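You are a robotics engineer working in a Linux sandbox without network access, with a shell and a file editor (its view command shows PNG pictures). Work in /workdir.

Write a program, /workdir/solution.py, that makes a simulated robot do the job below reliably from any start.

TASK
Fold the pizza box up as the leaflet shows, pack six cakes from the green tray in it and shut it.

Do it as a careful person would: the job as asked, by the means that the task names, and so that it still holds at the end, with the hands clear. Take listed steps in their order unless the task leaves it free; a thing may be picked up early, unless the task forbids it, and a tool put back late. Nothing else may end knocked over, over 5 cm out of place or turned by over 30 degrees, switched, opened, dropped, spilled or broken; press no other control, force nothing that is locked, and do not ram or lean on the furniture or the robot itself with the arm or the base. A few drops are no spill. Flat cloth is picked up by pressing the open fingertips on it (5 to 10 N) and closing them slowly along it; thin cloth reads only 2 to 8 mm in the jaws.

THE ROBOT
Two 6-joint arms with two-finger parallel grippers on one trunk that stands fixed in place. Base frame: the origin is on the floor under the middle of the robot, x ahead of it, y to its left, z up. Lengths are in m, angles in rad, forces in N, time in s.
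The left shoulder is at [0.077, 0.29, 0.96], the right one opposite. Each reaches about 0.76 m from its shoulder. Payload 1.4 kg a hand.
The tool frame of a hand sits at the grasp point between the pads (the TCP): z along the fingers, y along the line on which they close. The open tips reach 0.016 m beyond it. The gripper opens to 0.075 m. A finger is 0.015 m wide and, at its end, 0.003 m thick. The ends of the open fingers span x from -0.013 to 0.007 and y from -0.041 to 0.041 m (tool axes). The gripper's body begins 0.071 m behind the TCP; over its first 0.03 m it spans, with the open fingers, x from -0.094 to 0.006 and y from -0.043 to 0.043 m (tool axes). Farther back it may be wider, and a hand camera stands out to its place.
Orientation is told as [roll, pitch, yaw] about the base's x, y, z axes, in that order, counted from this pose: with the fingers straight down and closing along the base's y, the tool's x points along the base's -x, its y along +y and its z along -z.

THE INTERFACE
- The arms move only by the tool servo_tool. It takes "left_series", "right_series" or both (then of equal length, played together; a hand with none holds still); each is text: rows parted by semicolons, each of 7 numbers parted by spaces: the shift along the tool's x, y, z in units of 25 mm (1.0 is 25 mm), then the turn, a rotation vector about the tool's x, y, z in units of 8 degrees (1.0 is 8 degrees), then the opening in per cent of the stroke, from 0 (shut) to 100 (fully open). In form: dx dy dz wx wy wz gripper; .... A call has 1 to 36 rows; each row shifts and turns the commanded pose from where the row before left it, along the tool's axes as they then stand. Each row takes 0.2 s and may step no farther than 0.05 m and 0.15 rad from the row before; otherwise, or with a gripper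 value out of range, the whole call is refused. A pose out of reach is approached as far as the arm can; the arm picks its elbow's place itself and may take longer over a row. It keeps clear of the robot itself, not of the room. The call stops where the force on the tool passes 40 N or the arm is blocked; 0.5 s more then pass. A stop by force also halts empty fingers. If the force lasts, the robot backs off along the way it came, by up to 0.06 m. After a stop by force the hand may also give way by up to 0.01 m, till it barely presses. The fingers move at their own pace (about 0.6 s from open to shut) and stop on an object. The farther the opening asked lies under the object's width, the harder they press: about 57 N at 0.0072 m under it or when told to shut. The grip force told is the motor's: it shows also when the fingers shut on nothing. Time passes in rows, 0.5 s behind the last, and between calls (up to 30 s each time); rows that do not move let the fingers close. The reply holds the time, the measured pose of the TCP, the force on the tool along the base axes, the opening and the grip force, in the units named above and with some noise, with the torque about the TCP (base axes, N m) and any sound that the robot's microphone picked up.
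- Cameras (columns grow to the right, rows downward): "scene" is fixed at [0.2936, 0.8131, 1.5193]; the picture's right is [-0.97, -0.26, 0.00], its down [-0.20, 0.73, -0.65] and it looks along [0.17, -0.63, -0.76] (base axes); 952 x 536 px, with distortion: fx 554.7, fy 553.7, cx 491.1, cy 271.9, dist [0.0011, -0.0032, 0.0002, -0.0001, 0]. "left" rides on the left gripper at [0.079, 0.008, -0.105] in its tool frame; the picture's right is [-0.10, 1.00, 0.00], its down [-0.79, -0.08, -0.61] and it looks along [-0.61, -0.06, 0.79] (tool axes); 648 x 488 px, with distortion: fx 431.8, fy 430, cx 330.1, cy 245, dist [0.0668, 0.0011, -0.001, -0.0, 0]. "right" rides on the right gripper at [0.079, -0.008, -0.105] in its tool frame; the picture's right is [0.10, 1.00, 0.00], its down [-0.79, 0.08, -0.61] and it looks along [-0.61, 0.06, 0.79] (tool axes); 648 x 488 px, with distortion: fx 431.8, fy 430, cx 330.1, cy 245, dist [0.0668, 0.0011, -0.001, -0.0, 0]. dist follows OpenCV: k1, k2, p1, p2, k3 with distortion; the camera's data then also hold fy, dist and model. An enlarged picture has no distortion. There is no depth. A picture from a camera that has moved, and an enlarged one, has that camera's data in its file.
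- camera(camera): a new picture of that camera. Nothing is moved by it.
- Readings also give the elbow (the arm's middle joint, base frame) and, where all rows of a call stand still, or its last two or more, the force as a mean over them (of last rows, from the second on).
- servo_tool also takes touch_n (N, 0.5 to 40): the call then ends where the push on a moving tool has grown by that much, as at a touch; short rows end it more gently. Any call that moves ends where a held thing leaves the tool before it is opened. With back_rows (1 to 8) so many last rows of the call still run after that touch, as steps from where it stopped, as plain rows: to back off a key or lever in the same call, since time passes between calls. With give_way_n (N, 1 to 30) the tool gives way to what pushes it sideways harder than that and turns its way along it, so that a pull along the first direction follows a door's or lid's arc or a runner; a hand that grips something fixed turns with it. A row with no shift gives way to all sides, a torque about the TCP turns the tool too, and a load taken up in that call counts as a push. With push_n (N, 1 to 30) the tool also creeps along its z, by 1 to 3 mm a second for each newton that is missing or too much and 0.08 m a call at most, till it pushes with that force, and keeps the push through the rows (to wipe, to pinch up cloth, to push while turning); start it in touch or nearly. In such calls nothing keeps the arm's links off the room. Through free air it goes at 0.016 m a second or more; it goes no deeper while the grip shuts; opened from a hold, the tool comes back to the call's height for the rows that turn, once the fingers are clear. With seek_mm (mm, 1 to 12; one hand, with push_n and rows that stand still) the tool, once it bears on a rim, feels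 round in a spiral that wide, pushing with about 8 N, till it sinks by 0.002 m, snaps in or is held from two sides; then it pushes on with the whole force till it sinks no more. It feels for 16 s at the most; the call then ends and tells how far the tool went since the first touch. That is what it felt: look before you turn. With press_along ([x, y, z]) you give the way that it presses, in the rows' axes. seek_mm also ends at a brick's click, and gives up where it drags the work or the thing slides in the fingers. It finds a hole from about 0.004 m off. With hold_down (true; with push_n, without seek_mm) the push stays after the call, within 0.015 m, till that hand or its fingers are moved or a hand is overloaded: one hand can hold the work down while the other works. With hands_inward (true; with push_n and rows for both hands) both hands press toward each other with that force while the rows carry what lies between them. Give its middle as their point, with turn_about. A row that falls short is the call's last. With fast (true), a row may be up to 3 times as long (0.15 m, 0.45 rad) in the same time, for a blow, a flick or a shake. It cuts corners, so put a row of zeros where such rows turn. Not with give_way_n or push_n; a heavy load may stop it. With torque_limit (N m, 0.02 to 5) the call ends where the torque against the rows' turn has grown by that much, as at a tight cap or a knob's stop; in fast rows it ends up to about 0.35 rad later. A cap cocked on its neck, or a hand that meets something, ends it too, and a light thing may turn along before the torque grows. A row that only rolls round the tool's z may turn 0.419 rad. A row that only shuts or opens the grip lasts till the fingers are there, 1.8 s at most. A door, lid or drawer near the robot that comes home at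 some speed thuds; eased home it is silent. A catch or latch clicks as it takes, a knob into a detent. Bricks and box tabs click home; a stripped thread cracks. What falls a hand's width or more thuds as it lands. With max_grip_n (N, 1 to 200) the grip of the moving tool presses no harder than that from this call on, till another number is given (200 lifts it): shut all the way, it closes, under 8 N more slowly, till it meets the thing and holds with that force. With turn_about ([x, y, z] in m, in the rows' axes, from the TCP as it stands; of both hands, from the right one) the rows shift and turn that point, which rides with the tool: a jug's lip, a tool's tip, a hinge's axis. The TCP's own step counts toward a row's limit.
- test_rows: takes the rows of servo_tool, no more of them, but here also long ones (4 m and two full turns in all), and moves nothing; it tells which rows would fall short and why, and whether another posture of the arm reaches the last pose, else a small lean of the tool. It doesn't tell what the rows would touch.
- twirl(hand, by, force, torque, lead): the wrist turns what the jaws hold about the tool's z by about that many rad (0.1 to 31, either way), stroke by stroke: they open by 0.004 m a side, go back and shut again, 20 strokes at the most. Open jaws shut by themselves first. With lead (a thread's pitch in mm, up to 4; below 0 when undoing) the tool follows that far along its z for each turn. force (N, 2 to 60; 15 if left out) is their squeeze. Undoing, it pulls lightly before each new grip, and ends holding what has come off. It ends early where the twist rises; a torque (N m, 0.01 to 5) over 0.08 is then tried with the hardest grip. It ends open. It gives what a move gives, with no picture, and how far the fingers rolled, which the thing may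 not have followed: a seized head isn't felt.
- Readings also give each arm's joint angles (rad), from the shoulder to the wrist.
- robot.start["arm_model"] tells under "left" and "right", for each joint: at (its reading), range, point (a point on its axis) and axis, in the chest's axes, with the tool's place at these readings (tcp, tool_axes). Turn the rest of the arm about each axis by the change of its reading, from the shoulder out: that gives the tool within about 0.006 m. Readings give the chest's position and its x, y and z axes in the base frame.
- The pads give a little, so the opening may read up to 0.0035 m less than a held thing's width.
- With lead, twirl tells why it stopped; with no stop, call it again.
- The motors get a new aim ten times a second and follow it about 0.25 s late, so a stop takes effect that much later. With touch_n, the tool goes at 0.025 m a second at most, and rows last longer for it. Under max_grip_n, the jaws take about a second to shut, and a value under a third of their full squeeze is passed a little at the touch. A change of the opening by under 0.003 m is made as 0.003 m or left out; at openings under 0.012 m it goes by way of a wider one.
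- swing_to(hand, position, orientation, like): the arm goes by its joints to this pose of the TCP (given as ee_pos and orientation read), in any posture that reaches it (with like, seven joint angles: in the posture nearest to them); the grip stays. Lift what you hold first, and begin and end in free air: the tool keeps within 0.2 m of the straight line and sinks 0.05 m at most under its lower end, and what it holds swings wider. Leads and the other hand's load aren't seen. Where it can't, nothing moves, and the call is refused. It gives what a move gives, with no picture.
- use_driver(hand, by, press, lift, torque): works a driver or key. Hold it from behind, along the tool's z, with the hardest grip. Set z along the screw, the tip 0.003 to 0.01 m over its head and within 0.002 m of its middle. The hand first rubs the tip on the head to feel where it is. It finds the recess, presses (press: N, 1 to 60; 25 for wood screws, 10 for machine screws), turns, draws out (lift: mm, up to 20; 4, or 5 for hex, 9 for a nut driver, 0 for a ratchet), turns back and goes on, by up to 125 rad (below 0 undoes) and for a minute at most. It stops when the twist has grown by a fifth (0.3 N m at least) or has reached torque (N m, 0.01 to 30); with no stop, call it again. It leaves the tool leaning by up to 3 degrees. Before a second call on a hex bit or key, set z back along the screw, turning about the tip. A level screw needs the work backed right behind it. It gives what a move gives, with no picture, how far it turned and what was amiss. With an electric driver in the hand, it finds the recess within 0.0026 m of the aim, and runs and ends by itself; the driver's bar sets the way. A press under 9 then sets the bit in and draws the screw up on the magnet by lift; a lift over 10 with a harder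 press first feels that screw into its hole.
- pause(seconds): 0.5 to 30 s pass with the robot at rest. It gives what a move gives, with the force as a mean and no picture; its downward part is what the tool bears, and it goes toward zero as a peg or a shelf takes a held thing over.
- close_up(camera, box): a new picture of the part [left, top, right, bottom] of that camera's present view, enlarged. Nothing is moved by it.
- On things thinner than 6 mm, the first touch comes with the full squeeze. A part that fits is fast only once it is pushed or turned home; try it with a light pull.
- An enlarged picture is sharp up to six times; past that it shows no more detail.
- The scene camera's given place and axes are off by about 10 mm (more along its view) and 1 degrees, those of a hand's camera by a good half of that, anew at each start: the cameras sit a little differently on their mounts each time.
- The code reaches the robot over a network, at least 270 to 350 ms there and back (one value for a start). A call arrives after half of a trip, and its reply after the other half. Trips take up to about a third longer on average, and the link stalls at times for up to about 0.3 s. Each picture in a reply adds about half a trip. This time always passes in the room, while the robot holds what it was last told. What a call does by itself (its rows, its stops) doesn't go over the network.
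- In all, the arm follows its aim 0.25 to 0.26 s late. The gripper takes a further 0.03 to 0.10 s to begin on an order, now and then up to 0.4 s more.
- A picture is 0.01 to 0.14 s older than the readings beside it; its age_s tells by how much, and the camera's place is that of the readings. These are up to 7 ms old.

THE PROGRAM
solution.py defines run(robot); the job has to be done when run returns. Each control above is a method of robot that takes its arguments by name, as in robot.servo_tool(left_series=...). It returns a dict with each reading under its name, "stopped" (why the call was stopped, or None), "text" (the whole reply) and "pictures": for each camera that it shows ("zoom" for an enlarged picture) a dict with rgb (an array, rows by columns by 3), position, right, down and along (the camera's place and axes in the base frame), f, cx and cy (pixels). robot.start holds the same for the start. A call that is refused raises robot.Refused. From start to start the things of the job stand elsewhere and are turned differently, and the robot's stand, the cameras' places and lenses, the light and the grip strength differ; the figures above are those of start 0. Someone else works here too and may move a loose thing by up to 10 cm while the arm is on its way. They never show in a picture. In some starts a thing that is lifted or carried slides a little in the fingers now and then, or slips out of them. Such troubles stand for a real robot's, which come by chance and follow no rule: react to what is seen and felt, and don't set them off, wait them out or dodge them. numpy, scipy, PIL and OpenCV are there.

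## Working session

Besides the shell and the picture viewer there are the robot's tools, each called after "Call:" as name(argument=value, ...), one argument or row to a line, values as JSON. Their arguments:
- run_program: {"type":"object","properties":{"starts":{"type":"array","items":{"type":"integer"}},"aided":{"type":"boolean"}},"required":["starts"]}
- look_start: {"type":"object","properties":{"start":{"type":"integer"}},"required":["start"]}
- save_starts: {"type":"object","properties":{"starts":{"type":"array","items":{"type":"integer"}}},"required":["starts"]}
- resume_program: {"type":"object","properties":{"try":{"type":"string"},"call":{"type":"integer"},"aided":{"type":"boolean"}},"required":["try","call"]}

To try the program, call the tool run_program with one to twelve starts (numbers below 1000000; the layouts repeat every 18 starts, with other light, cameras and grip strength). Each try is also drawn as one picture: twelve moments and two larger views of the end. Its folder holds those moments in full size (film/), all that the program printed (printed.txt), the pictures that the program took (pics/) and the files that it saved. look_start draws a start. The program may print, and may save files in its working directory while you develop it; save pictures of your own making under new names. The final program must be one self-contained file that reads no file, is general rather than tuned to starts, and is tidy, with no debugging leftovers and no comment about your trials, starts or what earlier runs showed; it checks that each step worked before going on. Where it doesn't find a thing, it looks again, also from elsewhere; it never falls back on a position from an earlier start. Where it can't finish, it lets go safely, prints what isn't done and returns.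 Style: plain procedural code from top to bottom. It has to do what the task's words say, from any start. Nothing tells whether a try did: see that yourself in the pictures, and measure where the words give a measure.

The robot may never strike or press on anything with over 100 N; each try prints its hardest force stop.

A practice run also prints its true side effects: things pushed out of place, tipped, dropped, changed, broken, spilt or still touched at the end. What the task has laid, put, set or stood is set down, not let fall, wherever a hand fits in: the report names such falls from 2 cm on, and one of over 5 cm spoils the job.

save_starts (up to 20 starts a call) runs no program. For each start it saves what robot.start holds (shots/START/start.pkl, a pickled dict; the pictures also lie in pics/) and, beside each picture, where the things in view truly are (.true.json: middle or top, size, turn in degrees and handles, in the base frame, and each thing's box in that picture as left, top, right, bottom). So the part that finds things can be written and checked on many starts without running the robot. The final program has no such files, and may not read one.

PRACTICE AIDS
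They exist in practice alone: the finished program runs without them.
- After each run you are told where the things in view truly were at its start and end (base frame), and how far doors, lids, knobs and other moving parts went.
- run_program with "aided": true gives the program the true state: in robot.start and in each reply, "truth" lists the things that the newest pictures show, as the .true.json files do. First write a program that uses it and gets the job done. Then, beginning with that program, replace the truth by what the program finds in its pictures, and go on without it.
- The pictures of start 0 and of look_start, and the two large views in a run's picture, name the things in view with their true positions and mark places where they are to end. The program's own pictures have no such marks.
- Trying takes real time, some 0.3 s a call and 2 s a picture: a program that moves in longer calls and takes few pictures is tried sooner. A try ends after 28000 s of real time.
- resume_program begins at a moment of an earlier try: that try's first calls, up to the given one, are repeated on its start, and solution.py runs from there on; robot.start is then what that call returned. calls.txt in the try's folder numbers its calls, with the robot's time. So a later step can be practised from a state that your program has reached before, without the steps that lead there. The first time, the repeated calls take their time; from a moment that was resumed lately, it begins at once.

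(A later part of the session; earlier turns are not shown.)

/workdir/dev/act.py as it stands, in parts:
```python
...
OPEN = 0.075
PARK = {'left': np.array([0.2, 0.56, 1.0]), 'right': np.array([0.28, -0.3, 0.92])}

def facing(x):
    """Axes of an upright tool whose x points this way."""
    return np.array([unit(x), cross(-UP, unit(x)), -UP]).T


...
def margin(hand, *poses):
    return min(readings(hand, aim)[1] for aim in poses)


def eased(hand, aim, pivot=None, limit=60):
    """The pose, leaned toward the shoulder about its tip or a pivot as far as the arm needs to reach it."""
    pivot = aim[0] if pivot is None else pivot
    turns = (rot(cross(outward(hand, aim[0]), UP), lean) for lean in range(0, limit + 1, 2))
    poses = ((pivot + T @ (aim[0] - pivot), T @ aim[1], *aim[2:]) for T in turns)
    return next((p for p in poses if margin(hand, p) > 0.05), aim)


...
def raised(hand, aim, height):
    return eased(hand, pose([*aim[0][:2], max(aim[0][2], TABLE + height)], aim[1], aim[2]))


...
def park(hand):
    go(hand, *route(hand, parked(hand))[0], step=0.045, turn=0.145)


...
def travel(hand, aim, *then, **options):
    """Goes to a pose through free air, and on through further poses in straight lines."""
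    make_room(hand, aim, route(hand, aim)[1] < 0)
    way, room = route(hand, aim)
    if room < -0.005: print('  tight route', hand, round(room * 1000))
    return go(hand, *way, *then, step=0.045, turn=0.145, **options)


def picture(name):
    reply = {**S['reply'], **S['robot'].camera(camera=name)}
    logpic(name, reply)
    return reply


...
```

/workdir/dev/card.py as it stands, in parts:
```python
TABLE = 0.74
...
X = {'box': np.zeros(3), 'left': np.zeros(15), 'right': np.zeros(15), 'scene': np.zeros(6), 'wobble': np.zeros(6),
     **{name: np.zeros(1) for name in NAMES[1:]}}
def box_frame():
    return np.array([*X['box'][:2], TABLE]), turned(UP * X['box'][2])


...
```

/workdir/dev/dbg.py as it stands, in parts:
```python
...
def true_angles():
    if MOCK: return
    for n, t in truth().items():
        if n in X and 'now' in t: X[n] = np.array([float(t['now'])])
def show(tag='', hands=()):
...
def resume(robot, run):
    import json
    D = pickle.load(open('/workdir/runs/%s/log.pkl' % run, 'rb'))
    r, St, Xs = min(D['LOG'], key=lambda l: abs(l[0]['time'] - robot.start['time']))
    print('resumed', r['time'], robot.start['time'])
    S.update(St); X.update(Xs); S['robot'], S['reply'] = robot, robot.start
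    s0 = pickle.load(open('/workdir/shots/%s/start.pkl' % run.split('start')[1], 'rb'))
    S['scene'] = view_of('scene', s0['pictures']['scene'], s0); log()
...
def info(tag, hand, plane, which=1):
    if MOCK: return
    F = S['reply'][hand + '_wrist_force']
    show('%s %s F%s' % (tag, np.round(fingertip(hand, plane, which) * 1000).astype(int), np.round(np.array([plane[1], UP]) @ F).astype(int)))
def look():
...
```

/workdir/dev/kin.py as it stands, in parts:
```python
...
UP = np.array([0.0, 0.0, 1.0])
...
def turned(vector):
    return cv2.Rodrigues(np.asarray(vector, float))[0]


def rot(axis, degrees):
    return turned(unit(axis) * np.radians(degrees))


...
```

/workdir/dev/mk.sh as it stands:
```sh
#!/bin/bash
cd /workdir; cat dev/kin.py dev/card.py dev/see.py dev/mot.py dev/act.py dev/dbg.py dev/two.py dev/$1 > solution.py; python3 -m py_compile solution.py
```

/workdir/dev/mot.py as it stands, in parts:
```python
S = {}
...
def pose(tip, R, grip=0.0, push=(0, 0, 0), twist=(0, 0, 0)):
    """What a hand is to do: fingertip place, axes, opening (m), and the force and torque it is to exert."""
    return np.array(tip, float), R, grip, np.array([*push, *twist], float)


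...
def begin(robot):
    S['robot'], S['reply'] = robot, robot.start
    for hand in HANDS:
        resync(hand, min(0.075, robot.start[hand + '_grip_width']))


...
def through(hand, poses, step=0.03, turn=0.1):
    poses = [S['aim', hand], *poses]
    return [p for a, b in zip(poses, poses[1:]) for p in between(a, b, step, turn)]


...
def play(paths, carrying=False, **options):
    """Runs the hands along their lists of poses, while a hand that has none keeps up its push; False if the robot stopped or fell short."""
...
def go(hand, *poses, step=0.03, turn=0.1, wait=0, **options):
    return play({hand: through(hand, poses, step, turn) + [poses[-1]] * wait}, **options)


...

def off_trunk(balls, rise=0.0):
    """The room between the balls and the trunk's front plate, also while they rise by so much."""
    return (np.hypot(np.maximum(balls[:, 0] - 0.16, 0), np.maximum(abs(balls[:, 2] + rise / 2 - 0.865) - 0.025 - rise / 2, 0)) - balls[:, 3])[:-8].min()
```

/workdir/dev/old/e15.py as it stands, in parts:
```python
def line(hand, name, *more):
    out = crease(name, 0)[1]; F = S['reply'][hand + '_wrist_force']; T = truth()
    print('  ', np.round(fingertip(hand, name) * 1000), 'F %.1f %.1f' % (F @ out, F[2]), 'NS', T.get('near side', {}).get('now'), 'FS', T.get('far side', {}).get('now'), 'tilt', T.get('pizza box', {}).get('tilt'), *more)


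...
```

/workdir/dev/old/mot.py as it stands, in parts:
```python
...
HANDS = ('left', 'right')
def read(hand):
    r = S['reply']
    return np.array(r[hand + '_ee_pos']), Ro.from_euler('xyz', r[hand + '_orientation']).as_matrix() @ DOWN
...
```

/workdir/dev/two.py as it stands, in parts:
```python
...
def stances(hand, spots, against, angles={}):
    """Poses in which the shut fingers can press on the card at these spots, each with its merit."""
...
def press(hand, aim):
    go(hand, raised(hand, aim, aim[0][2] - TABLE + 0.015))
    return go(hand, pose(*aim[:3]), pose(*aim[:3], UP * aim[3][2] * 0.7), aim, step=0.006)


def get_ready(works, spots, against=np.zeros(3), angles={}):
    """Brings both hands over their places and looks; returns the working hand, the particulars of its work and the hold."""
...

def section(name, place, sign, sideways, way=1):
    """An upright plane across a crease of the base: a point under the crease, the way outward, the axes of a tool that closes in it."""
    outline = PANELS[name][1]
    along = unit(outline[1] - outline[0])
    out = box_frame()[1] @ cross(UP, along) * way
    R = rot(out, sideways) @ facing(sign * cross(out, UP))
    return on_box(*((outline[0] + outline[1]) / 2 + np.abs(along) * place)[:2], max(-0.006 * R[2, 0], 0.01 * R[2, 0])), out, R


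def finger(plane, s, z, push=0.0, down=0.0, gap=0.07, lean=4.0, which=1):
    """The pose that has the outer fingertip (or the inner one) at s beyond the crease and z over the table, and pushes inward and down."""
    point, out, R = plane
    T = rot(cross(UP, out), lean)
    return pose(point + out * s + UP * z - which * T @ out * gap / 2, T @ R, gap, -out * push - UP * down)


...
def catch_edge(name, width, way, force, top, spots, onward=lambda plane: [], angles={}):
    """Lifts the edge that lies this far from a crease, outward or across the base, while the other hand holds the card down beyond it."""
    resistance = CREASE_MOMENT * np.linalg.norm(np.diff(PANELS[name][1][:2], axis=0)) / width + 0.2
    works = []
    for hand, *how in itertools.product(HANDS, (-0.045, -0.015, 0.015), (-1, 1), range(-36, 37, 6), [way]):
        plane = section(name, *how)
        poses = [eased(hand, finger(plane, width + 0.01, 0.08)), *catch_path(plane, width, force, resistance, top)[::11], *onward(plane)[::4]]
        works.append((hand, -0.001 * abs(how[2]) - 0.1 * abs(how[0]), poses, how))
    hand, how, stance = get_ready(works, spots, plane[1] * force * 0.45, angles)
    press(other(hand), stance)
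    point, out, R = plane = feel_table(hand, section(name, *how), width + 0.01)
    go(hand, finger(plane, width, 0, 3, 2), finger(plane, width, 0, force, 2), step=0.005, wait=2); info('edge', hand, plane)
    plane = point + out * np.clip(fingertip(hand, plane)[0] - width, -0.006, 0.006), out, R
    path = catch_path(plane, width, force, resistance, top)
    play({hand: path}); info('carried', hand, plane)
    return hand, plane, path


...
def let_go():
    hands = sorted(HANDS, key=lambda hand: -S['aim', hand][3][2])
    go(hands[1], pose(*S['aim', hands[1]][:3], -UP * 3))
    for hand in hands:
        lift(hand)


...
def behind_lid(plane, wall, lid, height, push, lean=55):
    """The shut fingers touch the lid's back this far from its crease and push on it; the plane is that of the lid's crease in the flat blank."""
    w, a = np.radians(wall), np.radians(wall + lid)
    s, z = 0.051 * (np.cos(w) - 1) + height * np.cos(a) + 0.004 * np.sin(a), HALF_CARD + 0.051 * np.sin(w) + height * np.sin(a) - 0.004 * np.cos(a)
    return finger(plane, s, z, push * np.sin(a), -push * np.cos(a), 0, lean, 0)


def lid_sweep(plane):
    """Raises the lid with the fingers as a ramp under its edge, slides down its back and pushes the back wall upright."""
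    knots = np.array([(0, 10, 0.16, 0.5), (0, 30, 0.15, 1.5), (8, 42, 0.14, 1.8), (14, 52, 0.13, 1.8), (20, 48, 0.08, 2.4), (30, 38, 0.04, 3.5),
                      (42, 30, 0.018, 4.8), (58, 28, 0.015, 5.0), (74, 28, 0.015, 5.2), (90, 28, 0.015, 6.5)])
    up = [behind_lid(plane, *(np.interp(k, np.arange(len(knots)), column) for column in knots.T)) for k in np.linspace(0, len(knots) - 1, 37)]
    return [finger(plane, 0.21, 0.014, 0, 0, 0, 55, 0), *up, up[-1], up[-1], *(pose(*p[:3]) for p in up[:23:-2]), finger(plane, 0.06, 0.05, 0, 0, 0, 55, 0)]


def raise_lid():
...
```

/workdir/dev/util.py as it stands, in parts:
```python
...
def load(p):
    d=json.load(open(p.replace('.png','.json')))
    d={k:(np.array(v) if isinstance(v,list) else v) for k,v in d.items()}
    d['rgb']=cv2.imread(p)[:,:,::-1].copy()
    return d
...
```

View /workdir/runs/056_start3/film/11_615s.png

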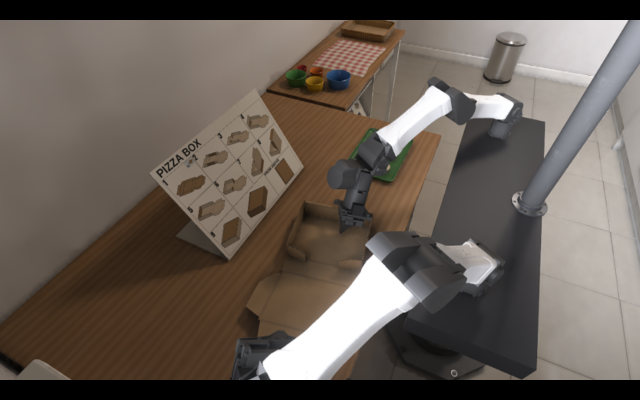

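```bash
cd /workdir && cat > dev/e24.py <<'EOF'


def run(robot):
    begin(robot); X['box'] = np.array([0.44, 0.18, 0.0])
    c = robot.start['pictures']['scene']; print('scene', np.round(c['position'], 3), np.round(c['along'], 2))
    for p, lean in (((0.36, 0.36, 1.0), 50), ((0.36, 0.4, 1.12), 82)):
        R = rot([1, 0, 0], lean) @ facing([0, -1, 0])
        R = rot([1, 0, 0], lean) @ facing([-1, 0, 0])
        aim = pose(p, R, OPEN); print(margin('left', aim))
        travel('left', aim, wait=1); picture('left')
EOF
sh dev/mk.sh e24.py && python3 dev/mock.py 3 | grep -v '^[-\[]'; python3 - <<'EOF'
import pickle,numpy as np
for k in range(18):
    s=pickle.load(open(f'/workdir/shots/{k}/start.pkl','rb')); c=s['pictures']['scene']; print(k,np.round(c['position'],2),np.round(c['along'],2), np.round(s['left_ee_pos'],2), np.round(s['right_ee_pos'],2))
EOF
```

```text
scene [0.186 0.747 1.522] [ 0.28 -0.61 -0.74]
0.0022492285706074977
REACH left 0.0 8 10 [-0.23  0.39  1.48  1.53  0.84 -0.35]
REACH left -0.83 9 11 [-0.23  0.58  1.22  2.36  1.3  -1.04]
mock: time 7 calls 2 pics 2
0 [0.29 0.81 1.52] [ 0.17 -0.63 -0.76] [0.31 0.13 0.99] [ 0.26 -0.47  1.  ]
1 [0.28 0.76 1.55] [ 0.24 -0.58 -0.78] [0.31 0.14 0.95] [ 0.33 -0.21  0.95]
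2 [0.07 0.68 1.48] [ 0.27 -0.58 -0.77] [ 0.27 -0.01  0.96] [ 0.29 -0.27  0.95]
3 [0.19 0.75 1.52] [ 0.28 -0.61 -0.74] [0.26 0.08 0.99] [ 0.37 -0.2   0.95]
4 [-0.09  0.71  1.43] [ 0.53 -0.56 -0.63] [0.26 0.08 1.01] [ 0.31 -0.14  1.01]
5 [0.21 0.66 1.57] [ 0.32 -0.55 -0.77] [0.27 0.04 0.95] [ 0.32 -0.23  1.01]
6 [0.17 0.67 1.56] [ 0.29 -0.52 -0.8 ] [0.27 0.05 0.98] [ 0.31 -0.24  1.01]
7 [0.04 0.79 1.39] [ 0.34 -0.7  -0.63] [0.33 0.08 0.95] [ 0.38 -0.26  0.95]
8 [ 0.41 -1.27  1.76] [-0.01  0.83 -0.56] [0.3  0.15 0.99] [ 0.3  -0.15  0.99]
9 [0.26 0.59 1.5 ] [ 0.27 -0.62 -0.74] [0.27 0.01 0.95] [ 0.26 -0.29  0.95]
10 [-0.14  0.67  1.94] [ 0.39 -0.44 -0.81] [0.27 0.05 0.98] [ 0.36 -0.24  0.95]
11 [-0.04  0.75  1.49] [ 0.35 -0.57 -0.75] [0.35 0.17 0.95] [ 0.31 -0.13  0.95]
12 [0.27 0.79 1.58] [ 0.21 -0.6  -0.77] [0.26 0.08 1.01] [ 0.24 -0.48  1.03]
13 [0.04 0.71 1.44] [ 0.3  -0.63 -0.71] [0.27 0.02 0.96] [ 0.31 -0.33  0.95]
14 [0.06 0.7  1.62] [ 0.28 -0.52 -0.8 ] [0.32 0.1  0.95] [ 0.35 -0.19  0.95]
15 [-0.1   0.75  1.46] [ 0.5  -0.54 -0.68] [0.31 0.23 0.95] [ 0.35 -0.49  0.95]
16 [ 0.05 -0.41  1.69] [ 0.32  0.39 -0.86] [0.36 0.17 0.95] [ 0.25 -0.47  1.02]
17 [-0.27  0.62  1.86] [ 0.43 -0.41 -0.81] [0.27 0.04 0.95] [ 0.28 -0.18  1.02]
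```

```bash
cd /workdir && cat > dev/e24.py <<'EOF'


def run(robot):
    begin(robot); X['box'] = np.array([0.44, 0.18, 0.0])
    for p, lean in (((0.38, 0.36, 0.95), 40), ((0.38, 0.38, 1.03), 66)):
        R = rot([0, 0, 1], 8) @ rot([1, 0, 0], lean) @ facing([0, -1, 0])
        aim = pose(p, R, OPEN); print(margin('left', aim))
        travel('left', aim, wait=1); picture('left')
EOF
sh dev/mk.sh e24.py && python3 dev/mock.py 3 | grep -v '^[-\[]'
```

```text
0.12206492438623506
REACH left -0.46 7 9 [-0.2   0.47  1.31  2.    1.04 -2.28]
mock: time 8 calls 2 pics 2
```

```bash
cd /workdir && sed -i 's/((0.38, 0.38, 1.03), 66)/((0.36, 0.42, 0.98), 46)/' dev/e24.py && sh dev/mk.sh e24.py && python3 dev/mock.py 3 | grep -v '^[-\[]'
```

```text
0.12206492438623506
0.15613612369103236
mock: time 7 calls 2 pics 2
```

Call:
run_program(
  starts=[3,8],
)

```text
start 3: the program ran to its end; ended at 7 s after 4 calls; force stops 0; side effects: none; picture: runs/057_start3/film.png
truly, at the start (base frame, m): pizza box middle [0.435, 0.186, 0.741], turned 6.0 degrees; cake middle [0.452, -0.251, 0.758], turned -1.0 degrees; pizza box inside top [0.435, 0.188, 0.743], turned 6.0 degrees; cake middle [0.454, -0.173, 0.758], turned -1.0 degrees; cake middle [0.376, -0.093, 0.758], turned -1.0 degrees; cake middle [0.374, -0.171, 0.758], turned -1.0 degrees; cake middle [0.372, -0.249, 0.758], turned -1.0 degrees; cake middle [0.456, -0.095, 0.758], turned -1.0 degrees; green tray middle [0.414, -0.172, 0.747], turned -1.0 degrees; pizza box left front ear middle [0.32, 0.066, 0.741], turned to -0.0 degrees (shut 90.0, open 0.0); pizza box left side middle [0.308, 0.173, 0.741], turned to 0.0 degrees (shut 90.0, open 0.0); pizza box front wall middle [0.446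, 0.08, 0.741], turned to -0.0 degrees (shut 90.0, open 0.0); pizza box wall top middle [0.449, 0.051, 0.741], turned to -0.0 degrees (shut 90.0, open 0.0); pizza box left back ear middle [0.297, 0.279, 0.741], turned to 0.0 degrees (shut 90.0, open 0.0); pizza box inner wall middle [0.452, 0.023, 0.741], turned to -0.0 degrees (shut 90.0, open 0.0); pizza box back wall middle [0.424, 0.293, 0.741], turned to -0.0 degrees (shut 90.0, open 0.0)
truly, at the end (base frame, m): pizza box middle [0.435, 0.186, 0.741], turned 6.0 degrees; cake middle [0.452, -0.251, 0.758], turned -1.0 degrees; pizza box inside top [0.435, 0.188, 0.743], turned 6.0 degrees; cake middle [0.454, -0.173, 0.758], turned -1.0 degrees; cake middle [0.376, -0.093, 0.758], turned -1.0 degrees; cake middle [0.374, -0.171, 0.758], turned -1.0 degrees; cake middle [0.372, -0.249, 0.758], turned -1.0 degrees; cake middle [0.456, -0.095, 0.758], turned -1.0 degrees; green tray middle [0.414, -0.172, 0.747], turned -1.0 degrees; pizza box lid middle [0.413, 0.394, 0.741], turned to 0.0 degrees (shut 90.0, open 0.0); pizza box left lid wing middle [0.297, 0.385, 0.741], turned to 0.0 degrees (shut 90.0, open 0.0); pizza box lid flap middle [0.403, 0.491, 0.741], turned to 0.0 degrees (shut 90.0, open 0.0); pizza box back wall middle [0.424, 0.293, 0.741], turned to -0.0 degrees (shut 90.0, open 0.0); pizza box left back ear middle [0.297, 0.279, 0.741], turned to 0.0 degrees (shut 90.0, open 0.0); pizza box right lid wing middle [0.529, 0.41, 0.741], turned to 0.0 degrees (shut 90.0, open 0.0); pizza box inner wall middle [0.452, 0.023, 0.741], turned to -0.0 degrees (shut 90.0, open 0.0)
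truly, parts that move: pizza box left front ear turns from 90 (shut) to 0 (open) degrees: -0 at the start, -0 to -0 on the way, -0 at the end; pizza box left side turns from 90 (shut) to 0 (open) degrees: 0 at the start, 0 to 0 on the way, 0 at the end; pizza box front wall turns from 90 (shut) to 0 (open) degrees: -0 at the start, -0 to -0 on the way, -0 at the end; pizza box wall top turns from 90 (shut) to 0 (open) degrees: -0 at the start, -0 to -0 on the way, -0 at the end; pizza box left back ear turns from 90 (shut) to 0 (open) degrees: 0 at the start, 0 to 0 on the way, 0 at the end; pizza box inner wall turns from 90 (shut) to 0 (open) degrees: -0 at the start, -0 to -0 on the way, -0 at the end; pizza box back wall turns from 90 (shut) to 0 (open) degrees: -0 at the start, -0 to -0 on the way, -0 at the end; pizza box lid turns from 90 (shut) to 0 (open) degrees: 0 at the start, 0 to 0 on the way, 0 at the end
0.12206492438623506
0.15613612369103236

start 8: the program ran to its end; ended at 7 s after 4 calls; force stops 0; side effects: none; picture: runs/057_start8/film.png
truly, at the start (base frame, m): pizza box middle [0.434, 0.252, 0.741], turned 27.0 degrees; cake middle [0.398, -0.003, 0.758], turned 121.0 degrees; pizza box inside top [0.434, 0.253, 0.743], turned 27.0 degrees; cake middle [0.264, -0.083, 0.758], turned 121.0 degrees; cake middle [0.372, -0.112, 0.758], turned 121.0 degrees; cake middle [0.439, -0.072, 0.758], turned 121.0 degrees; cake middle [0.331, -0.043, 0.758], turned 121.0 degrees; cake middle [0.305, -0.152, 0.758], turned 121.0 degrees; pizza box left side middle [0.321, 0.195, 0.741], turned to 0.0 degrees (shut 90.0, open 0.0); green tray middle [0.351, -0.077, 0.747], turned 121.0 degrees; pizza box left front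 ear middle [0.369, 0.099, 0.741], turned to -0.0 degrees (shut 90.0, open 0.0); pizza box left back ear middle [0.273, 0.291, 0.741], turned to 0.0 degrees (shut 90.0, open 0.0); pizza box front wall middle [0.482, 0.156, 0.741], turned to -0.0 degrees (shut 90.0, open 0.0); pizza box wall top middle [0.495, 0.13, 0.741], turned to -0.0 degrees (shut 90.0, open 0.0); pizza box back wall middle [0.386, 0.348, 0.741], turned to -0.0 degrees (shut 90.0, open 0.0); pizza box inner wall middle [0.508, 0.105, 0.741], turned to -0.0 degrees (shut 90.0, open 0.0)
truly, at the end (base frame, m): pizza box middle [0.434, 0.252, 0.741], turned 27.0 degrees; cake middle [0.398, -0.003, 0.758], turned 121.0 degrees; pizza box inside top [0.434, 0.253, 0.743], turned 27.0 degrees; cake middle [0.264, -0.083, 0.758], turned 121.0 degrees; cake middle [0.372, -0.112, 0.758], turned 121.0 degrees; cake middle [0.439, -0.072, 0.758], turned 121.0 degrees; cake middle [0.331, -0.043, 0.758], turned 121.0 degrees; cake middle [0.305, -0.152, 0.758], turned 121.0 degrees; pizza box lid middle [0.341, 0.439, 0.741], turned to 0.0 degrees (shut 90.0, open 0.0); pizza box back wall middle [0.386, 0.348, 0.741], turned to -0.0 degrees (shut 90.0, open 0.0); green tray middle [0.351, -0.077, 0.747], turned 121.0 degrees; pizza box right lid wing middle [0.444, 0.494, 0.741], turned to 0.0 degrees (shut 90.0, open 0.0); pizza box left lid wing middle [0.235, 0.39, 0.741], turned to 0.0 degrees (shut 90.0, open 0.0); pizza box lid flap middle [0.297, 0.526, 0.741], turned to 0.0 degrees (shut 90.0, open 0.0); pizza box right back ear middle [0.5, 0.404, 0.741], turned to 0.0 degrees (shut 90.0, open 0.0); pizza box right side middle [0.548, 0.309, 0.741], turned to 0.0 degrees (shut 90.0, open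 0.0)
truly, parts that move: pizza box left side turns from 90 (shut) to 0 (open) degrees: 0 at the start, 0 to 0 on the way, 0 at the end; pizza box left front ear turns from 90 (shut) to 0 (open) degrees: -0 at the start, -0 to -0 on the way, -0 at the end; pizza box left back ear turns from 90 (shut) to 0 (open) degrees: 0 at the start, 0 to 0 on the way, 0 at the end; pizza box front wall turns from 90 (shut) to 0 (open) degrees: -0 at the start, -0 to -0 on the way, -0 at the end; pizza box wall top turns from 90 (shut) to 0 (open) degrees: -0 at the start, -0 to -0 on the way, -0 at the end; pizza box back wall turns from 90 (shut) to 0 (open) degrees: -0 at the start, -0 to -0 on the way, -0 at the end; pizza box inner wall turns from 90 (shut) to 0 (open) degrees: -0 at the start, -0 to -0 on the way, -0 at the end; pizza box lid turns from 90 (shut) to 0 (open) degrees: 0 at the start, 0 to 0 on the way, 0 at the end
0.12206492438623506
0.15613612369103236
```

```bash
cd /workdir && python3 - <<'EOF'
import cv2,glob,numpy as np
ims=[cv2.imread(f) for d in ('057_start3','057_start8') for f in sorted(glob.glob(f'runs/{d}/pics/*left.png'))]
print(len(ims))
ims=[np.rot90(i,0) for i in ims]
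cv2.imwrite('/tmp/v.png',np.vstack([np.hstack(ims[:2]),np.hstack(ims[2:4])]))
EOF
```

```text
6
```

View /tmp/v.png

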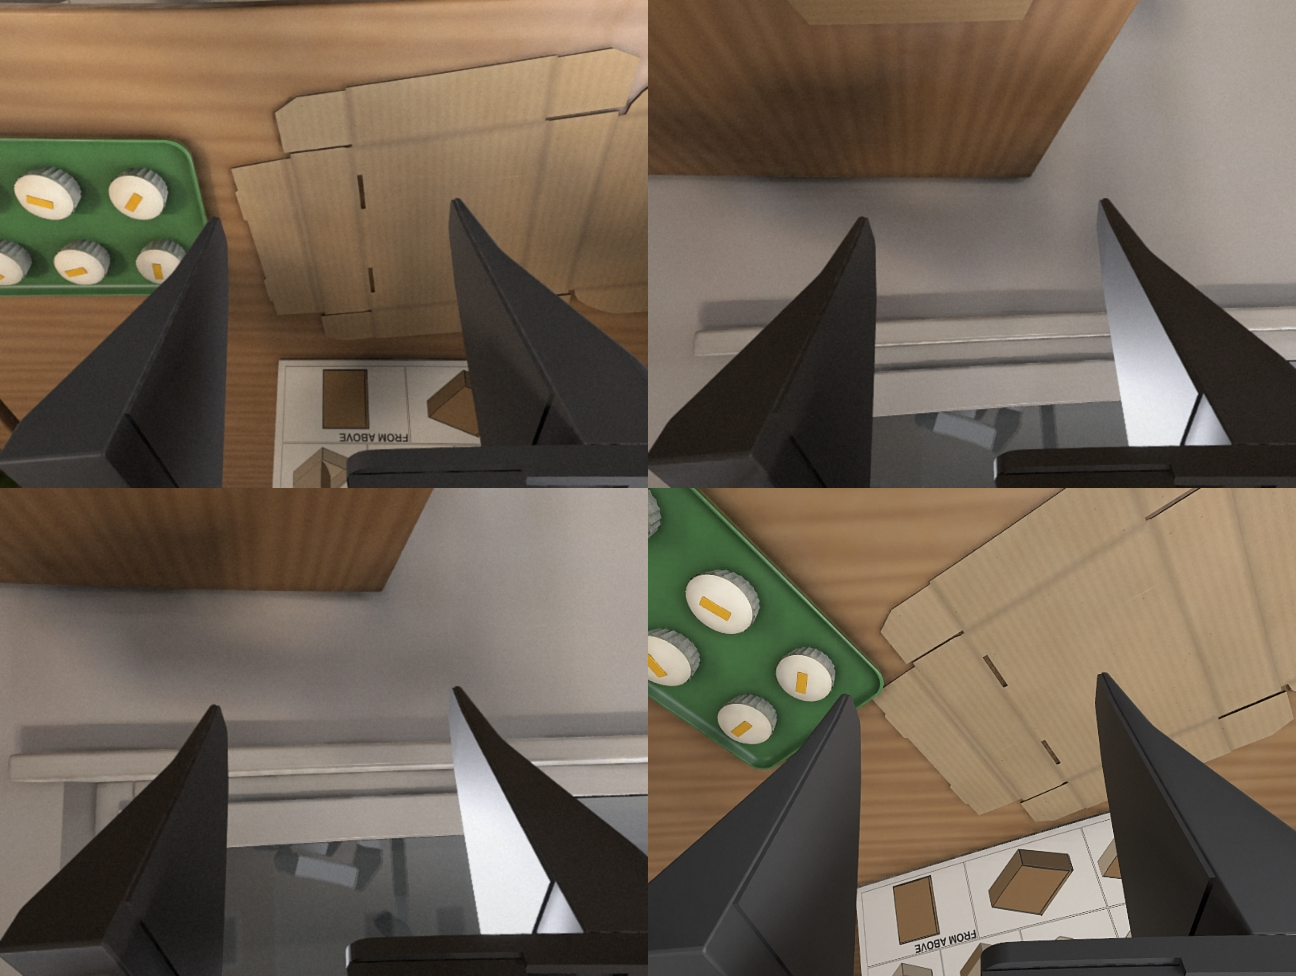

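```bash
cd /workdir && python3 - <<'EOF'
import cv2,glob,json,numpy as np
np.set_printoptions(suppress=True,precision=3)
def ray(f,x,y):
    c=json.load(open(f)); K=np.array([[c['f'],0,c['cx']],[0,c.get('fy',c['f']),c['cy']],[0,0,1]])
    p=cv2.undistortPoints(np.array([[[x,y]]],float),K,np.array(c['dist']))[0,0]
    d=np.array(c['right'])*p[0]+np.array(c['down'])*p[1]+np.array(c['along']); return np.array(c['position']),d/np.linalg.norm(d)
F=sorted(glob.glob('runs/057_start3/pics/*left.json')); print(F)
def tab(f,x,y):
    o,d=ray(f,x,y); return o+d*(0.74-o[2])/d[2]
print(tab(F[1],383,178),tab(F[1],0,177),tab(F[1],487,0),tab(F[2],383,103),tab(F[2],0,95))
def tri(a,b):
    (o1,d1),(o2,d2)=a,b; t=np.linalg.lstsq(np.c_[d1,-d2],o2-o1,rcond=None)[0]; return o1+d1*t[0],o2+d2*t[1]
print(tri(ray(F[1],47,333),ray(F[2],10,269)))
o,d=ray(F[1],47,333); print([o+d*(y-o[1])/d[1] for y in (0.75,0.8,0.85,0.9,1.0)])
o,d=ray(F[1],300,325); print([o+d*(y-o[1])/d[1] for y in (0.75,0.8,0.85,0.9,1.0)])
F8=sorted(glob.glob('runs/057_start8/pics/*left.png'))
cv2.imwrite('/tmp/v.png',np.hstack([cv2.imread(F8[1])[::-1,::-1],cv2.imread(F8[2])[::-1,::-1]]))
ims=[cv2.resize(cv2.imread(glob.glob(f'shots/{k}/pics/*scene.png')[0]),(476,268)) for k in (8,16,10,17,4,15)]
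cv2.imwrite('/tmp/w.png',np.vstack([np.hstack(ims[i:i+2]) for i in (0,2,4)]))
EOF
```

```text
['runs/057_start3/pics/000_left.json', 'runs/057_start3/pics/002_left.json', 'runs/057_start3/pics/005_left.json']
[0.24  0.869 0.74 ] [0.767 0.806 0.74 ] [0.229 0.504 0.74 ] [0.234 0.864 0.74 ] [0.708 0.813 0.74 ]
(array([0.726, 0.856, 0.946]), array([0.725, 0.856, 0.945]))
[array([0.669, 0.75 , 0.953]), array([0.696, 0.8  , 0.95 ]), array([0.722, 0.85 , 0.946]), array([0.749, 0.9  , 0.943]), array([0.802, 1.   , 0.936])]
[array([0.388, 0.75 , 0.968]), array([0.387, 0.8  , 0.966]), array([0.387, 0.85 , 0.964]), array([0.387, 0.9  , 0.962]), array([0.387, 1.   , 0.958])]
```

View /tmp/w.png

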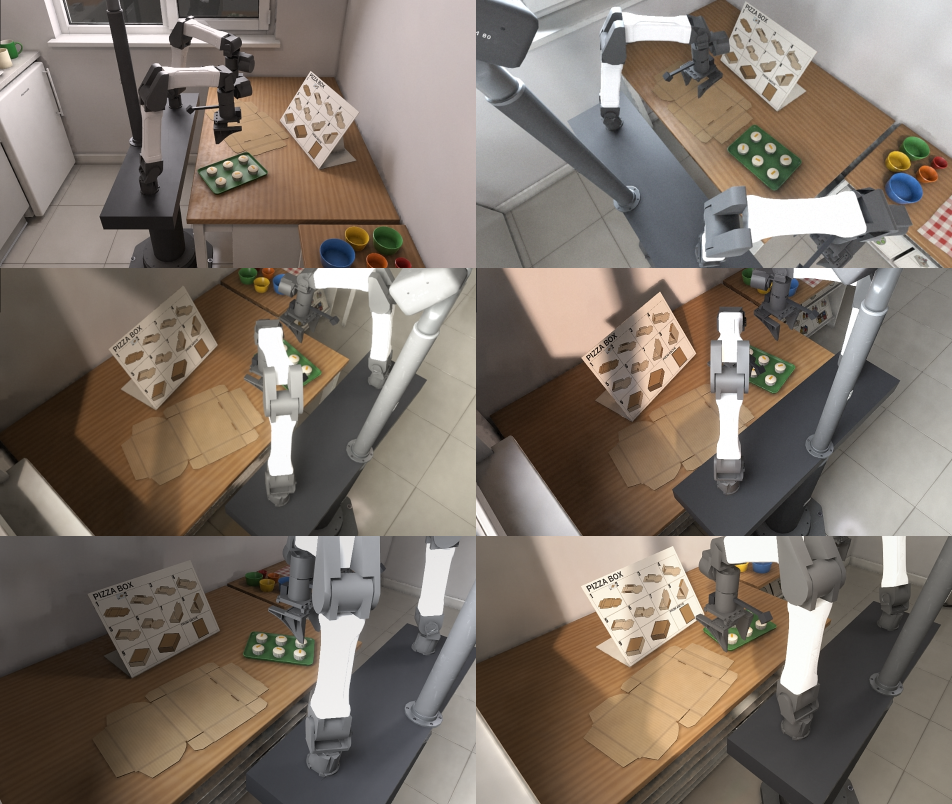

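```bash
cd /workdir && python3 - <<'EOF'
import cv2,pickle,numpy as np
out=[]
for k in range(18):
    c=pickle.load(open(f'shots/{k}/start.pkl','rb'))['pictures']['scene']
    ys,xs=np.meshgrid(np.arange(1.0,-0.6,-0.004),np.arange(0.85,0.1,-0.004))
    P=np.dstack([xs,ys,np.full_like(xs,0.74)])-np.array(c['position']); q=P@np.array([c['right'],c['down'],c['along']]).T
    m=(q[...,:2]/q[...,2:]*c['f']+[c['cx'],c['cy']]).astype(np.float32)
    im=cv2.remap(np.ascontiguousarray(c['rgb'][...,::-1]),m,None,cv2.INTER_LINEAR); im=cv2.convertScaleAbs(im,alpha=110/im[im>0].mean())
    for y in (0.8,0.6,0,-0.4): cv2.line(im,(int((1-y)/.004),0),(int((1-y)/.004),187),(0,255,255),1)
    cv2.putText(im,str(k),(3,15),0,.6,(255,255,255),2); out.append(im)
cv2.imwrite('/tmp/v.png',np.vstack([np.hstack(out[i:i+3]) for i in range(0,18,3)]))
EOF
```

```text
(no output)
```

View /tmp/v.png

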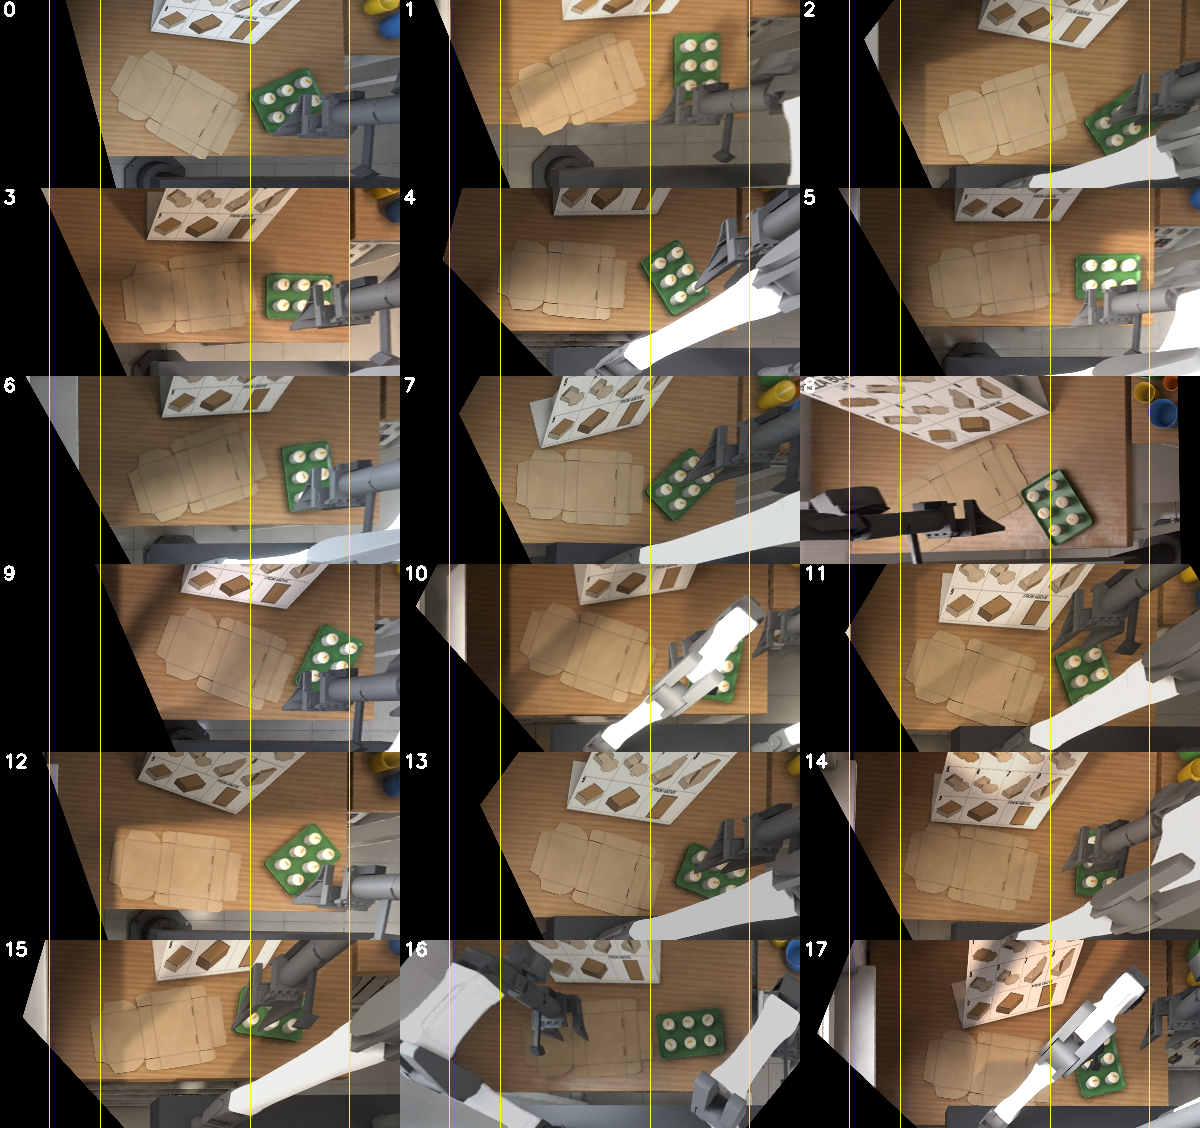

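```bash
cd /workdir && python3 - <<'EOF'
s=open('dev/mot.py').read()
i=s.index("def off_trunk(")
s=s[:i]+'''def off_trunk(balls, rise=0.0):
    """The room that the balls leave to the trunk's front plate, also while they rise by so much, and to the left end of the work place."""
    plate = np.hypot(np.maximum(balls[:, 0] - 0.16, 0), np.maximum(abs(balls[:, 2] + rise / 2 - 0.865) - 0.025 - rise / 2, 0))
    return (np.minimum(plate, S['left end'] - balls[:, 1]) - balls[:, 3])[:-8].min()
'''
s=s.replace("S = {}\n","S = {'left end': 0.65}\n")
open('dev/mot.py','w').write(s)
s=open('dev/act.py').read()
s=s.replace("np.array([0.2, 0.56, 1.0])","np.array([0.24, 0.5, 1.02])")
open('dev/act.py','w').write(s)
s=open('dev/two.py').read()
s=s.replace('''def section(name,''','''def drag(place):
    """Both hands press on the card and slide it to this place (x, y, turn)."""
    def path(aim):
        start, turn = box_frame()[0], place[2] - X['box'][2]
        points = [start + k * (np.array([*place[:2], TABLE]) - start) + turned(UP * turn * k) @ (aim[0] - start) for k in np.linspace(0, 1, 16)]
        pull = (points[-1] - points[0]) / max(np.linalg.norm(points[-1] - points[0]), 0.03)
        return [eased(hand, pose(point, aim[1], 0, (0.4 * pull - UP) * 8), limit=20) for point in points]

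    hand = 'left'
    works = [(hand, merit, [raised(hand, aim, 0.075), *path(aim)[::15]], aim) for merit, aim in stances(hand, [(-0.04, 0.15), (-0.04, 0.19)], np.zeros(3))]
    _, first, second = get_ready(works, [(-0.05, -0.02), (-0.02, -0.02)])
    paths = {}
    for hand, aim in zip(HANDS, (first, second)):
        paths[hand] = path(aim)
        press(hand, pose(*aim[:3], -UP * 8))
    play({hand: through(hand, path[:1]) [-1:] + path + path[-1:] * 3 for hand, path in paths.items()}); show('dragged', HANDS)
    X['box'] = np.array(place, float)
    play({hand: [pose(*path[-1][:3], -UP * 4)] * 2 for hand, path in paths.items()})
    let_go()


def section(name,''')
open('dev/two.py','w').write(s)
EOF
cat > dev/e25.py <<'EOF'


def run(robot):
    resume(robot, '052_start3'); true_angles(); S['plans'] = True; S['left end'] = 0.186 + 0.49
    drag((0.41, 0.126, 0.0)); look()
    raise_lid(); park('left'); picture('scene'); true_angles(); show('parked')
EOF
sh dev/mk.sh e25.py && python3 dev/mock.py 3 237 | grep -v '^[-\[]'
```

```text
resumed 585.8 585.8
plan left [0.0] m0.74 | hold [-50 -20] lean31 m0.29 apart62 card12 F-12
plan left [-0.045, -1.0, -24.0, 1.0] m0.31 | hold [-60 -25] lean33 m0.31 apart63 card9 F-18
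PLATE left -36
PLATE left -26
REACH left -0.02 12 13 [ 0.84  0.18  1.4   1.56 -0.   -0.  ]
mock: time 674 calls 34 pics 12
```

```bash
cd /workdir && python3 - <<'EOF'
s=open('dev/two.py').read()
i=s.index("def lid_sweep(plane):")
s=s[:i]+'''def wall_push(plane):
    """Goes in under the raised lid, which rides up on the hand, and pushes the back wall upright."""
    knots = np.array([(14, 45, 0.015, 1), (24, 40, 0.015, 3.5), (40, 30, 0.015, 4.8), (57, 28, 0.015, 5.0), (74, 28, 0.015, 5.2), (90, 28, 0.015, 6.5)])
    up = [behind_lid(plane, *(np.interp(k, np.arange(len(knots)), column) for column in knots.T)) for k in np.linspace(0, len(knots) - 1, 21)]
    return [finger(plane, s, z, push, 0, 0, lean, 0) for s, z, push, lean in [
        (0.185, 0.2, 0, 15), (0.185, 0.11, 0, 22), (0.16, 0.05, 0, 32), (0.125, 0.025, 0, 42), (0.09, 0.02, 0, 52), (0.05, 0.02, 1, 55)]] + up


def raise_lid():
    hand, plane, _ = catch_edge('lid', 0.1963, 1, 7, 85, [(u, v) for u in (-0.06, -0.04, -0.02) for v in (-0.035, -0.025, -0.01)], wall_push, {'back wall': 90, 'lid': 34})
    path = wall_push(plane)
    go(hand, finger(plane, 0.07, 0.225), path[0]); picture('right'); picture('scene'); info('freed', hand, plane)
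    for i in range(0, len(path), 3):
        go(hand, *path[i:i + 3]); picture("right"); info('lid', hand, plane, 0)
    go(hand, path[-1], wait=2); picture("right"); info('lid', hand, plane, 0)
    go(hand, *(pose(*p[:3]) for p in path[:12:-2]), *path[4:1:-1])
    X['back wall'][0], X['lid'][0] = 45, 36
    let_go(); true_angles(); show('lid up')
'''
s=s.replace("*onward(plane)[::4]]","*onward(plane)[2::2]]")
open('dev/two.py','w').write(s)
EOF
sh dev/mk.sh e25.py && python3 dev/mock.py 3 237 | grep -v '^[-\[]'
```

```text
resumed 585.8 585.8
plan left [0.0] m0.74 | hold [-50 -20] lean31 m0.29 apart62 card12 F-12
plan right [-0.015, 1.0, -6.0, 1.0] m-2.80 | hold [-40 -10] lean33 m0.95 apart-36 card8 F-18
REACH left -0.02 10 11 [0.84 0.18 1.4  1.56 0.   0.  ]
  tight route right -24
REACH right -0.06 29 32 [ 1.22  1.34  0.24  1.59 -0.12 -1.92]
REACH right -0.02 2 31 [ 1.22  1.19  0.46  1.44 -0.13 -1.92]
CLOSE -56 at 12/32 ['left', 'right'] ['raise_lid', 'catch_edge', 'feel_table', 'go']
REACH right -2.01 31 32 [ 1.22  1.51  0.24  1.42 -0.12 -1.92]
CLOSE -16 at 4/6 ['left', 'right'] ['raise_lid', 'catch_edge', 'feel_table', 'go']
REACH right -2.01 0 6 [ 1.22  1.51  0.24  1.42 -0.12 -1.92]
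CLOSE -17 at 3/7 ['left', 'right'] ['run', 'raise_lid', 'catch_edge', 'go']
REACH right -1.98 0 7 [ 1.22  1.53  0.24  1.4  -0.12 -1.93]
CLOSE -61 at 16/23 ['left', 'right'] ['<module>', 'run', 'raise_lid', 'catch_edge']
REACH right -1.96 2 23 [ 1.22  1.51  0.24  1.42 -0.12 -1.93]
CLOSE -61 at 5/9 ['left', 'right'] ['<module>', 'run', 'raise_lid', 'go']
REACH right -2.7 8 9 [ 1.24  1.31  0.24  1.81 -0.18 -1.9 ]
CLOSE -43 at 0/8 ['left', 'right'] ['<module>', 'run', 'raise_lid', 'go']
REACH right -2.83 7 8 [ 1.25  1.52  0.24  1.89 -0.27 -1.85]
CLOSE -14 at 2/6 ['left', 'right'] ['<module>', 'run', 'raise_lid', 'go']
REACH right -2.83 0 6 [ 1.25  1.55  0.24  1.95 -0.29 -1.84]
CLOSE -9 at 0/4 ['left', 'right'] ['<module>', 'run', 'raise_lid', 'go']
REACH right -2.42 0 4 [ 1.22  1.63  0.24  2.18 -0.39 -1.79]
CLOSE -6 at 2/3 ['left', 'right'] ['<module>', 'run', 'raise_lid', 'go']
REACH right -2.25 0 3 [ 1.21  1.62  0.24  2.19 -0.4  -1.79]
CLOSE -10 at 2/3 ['left', 'right'] ['<module>', 'run', 'raise_lid', 'go']
REACH right -2.21 0 3 [ 1.2   1.61  0.24  2.2  -0.4  -1.8 ]
CLOSE -14 at 2/3 ['left', 'right'] ['<module>', 'run', 'raise_lid', 'go']
REACH right -2.14 0 3 [ 1.2   1.6   0.24  2.21 -0.4  -1.8 ]
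CLOSE -16 at 2/3 ['left', 'right'] ['<module>', 'run', 'raise_lid', 'go']
REACH right -2.05 0 3 [ 1.19  1.59  0.24  2.22 -0.41 -1.8 ]
CLOSE -18 at 2/3 ['left', 'right'] ['<module>', 'run', 'raise_lid', 'go']
REACH right -1.95 0 3 [ 1.19  1.58  0.24  2.22 -0.41 -1.81]
CLOSE -18 at 0/3 ['left', 'right'] ['<module>', 'run', 'raise_lid', 'go']
REACH right -1.85 0 3 [ 1.18  1.57  0.24  2.22 -0.42 -1.81]
CLOSE -18 at 0/3 ['left', 'right'] ['<module>', 'run', 'raise_lid', 'go']
REACH right -1.78 0 3 [ 1.18  1.57  0.24  2.22 -0.42 -1.82]
CLOSE -20 at 2/17 ['left', 'right'] ['<module>', 'run', 'raise_lid', 'go']
REACH right -2.83 15 17 [ 1.25  1.55  0.24  1.95 -0.29 -1.84]
CLOSE -15 at 5/6 ['left'] ['run', 'raise_lid', 'let_go', 'go']
CLOSE -15 at 0/3 ['left', 'right'] ['raise_lid', 'let_go', 'lift', 'go']
REACH right -2.85 2 3 [ 1.25  1.47  0.24  1.93 -0.27 -1.85]
CLOSE -50 at 11/39 ['left', 'right'] ['lift', 'make_room', 'park', 'go']
REACH right -2.52 0 39 [ 1.25  1.47  0.24  1.94 -0.27 -1.85]
CARD right -19 5 39
PLATE right 15
REACH left -0.02 28 29 [0.84 0.18 1.4  1.56 0.   0.  ]
mock: time 710 calls 39 pics 13
```

```bash
cd /workdir && python3 - <<'EOF'
s=open('dev/two.py').read()
s=s.replace("(40, 30, 0.015, 4.8), (57, 28, 0.015, 5.0), (74, 28, 0.015, 5.2), (90, 28, 0.015, 6.5)])","(38, 40, 0.015, 4.8), (52, 42, 0.015, 5.0), (65, 44, 0.015, 5.2), (78, 45, 0.015, 5.2)])")
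s=s.replace("[(14, 45, 0.015, 1), (24, 40, 0.015, 3.5)","[(14, 48, 0.015, 1), (24, 44, 0.015, 3.5)")
s=s.replace("{'back wall': 90, 'lid': 34}","{'back wall': 78, 'lid': 40}")
s=s.replace("X['back wall'][0], X['lid'][0] = 45, 36","X['back wall'][0], X['lid'][0] = 35, 36")
open('dev/two.py','w').write(s)
s=open('dev/act.py').read()
s=s.replace("np.array([0.24, 0.5, 1.02])","np.array([0.24, 0.5, 0.98])")
open('dev/act.py','w').write(s)
EOF
sh dev/mk.sh e25.py && python3 dev/mock.py 3 237 | grep -v '^[-\[]' | head
```

```text
resumed 585.8 585.8
plan left [0.0] m0.74 | hold [-50 -20] lean31 m0.29 apart62 card12 F-12
plan left [-0.015, -1.0, 0.0, 1.0] m0.24 | hold [-40 -25] lean21 m0.29 apart72 card10 F-18
REACH left -0.0 8 9 [ 0.47  0.67  1.05  1.55 -0.23  0.49]
REACH left -0.0 0 8 [ 0.47  0.67  1.05  1.55 -0.23  0.49]
mock: time 673 calls 35 pics 13
```

```bash
cd /workdir && sed -i 's/go(hand, finger(plane, 0.07, 0.225), path\[0\]); picture/path[0] = eased(hand, path[0]); go(hand, eased(hand, finger(plane, 0.07, 0.225)), path[0]); picture/' dev/two.py && sh dev/mk.sh e25.py && python3 dev/mock.py 3 237 | grep -v '^[-\[]' | head
```

```text
resumed 585.8 585.8
plan left [0.0] m0.74 | hold [-50 -20] lean31 m0.29 apart62 card12 F-12
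plan left [-0.015, -1.0, 0.0, 1.0] m0.24 | hold [-40 -25] lean21 m0.29 apart72 card10 F-18
mock: time 673 calls 35 pics 13
```

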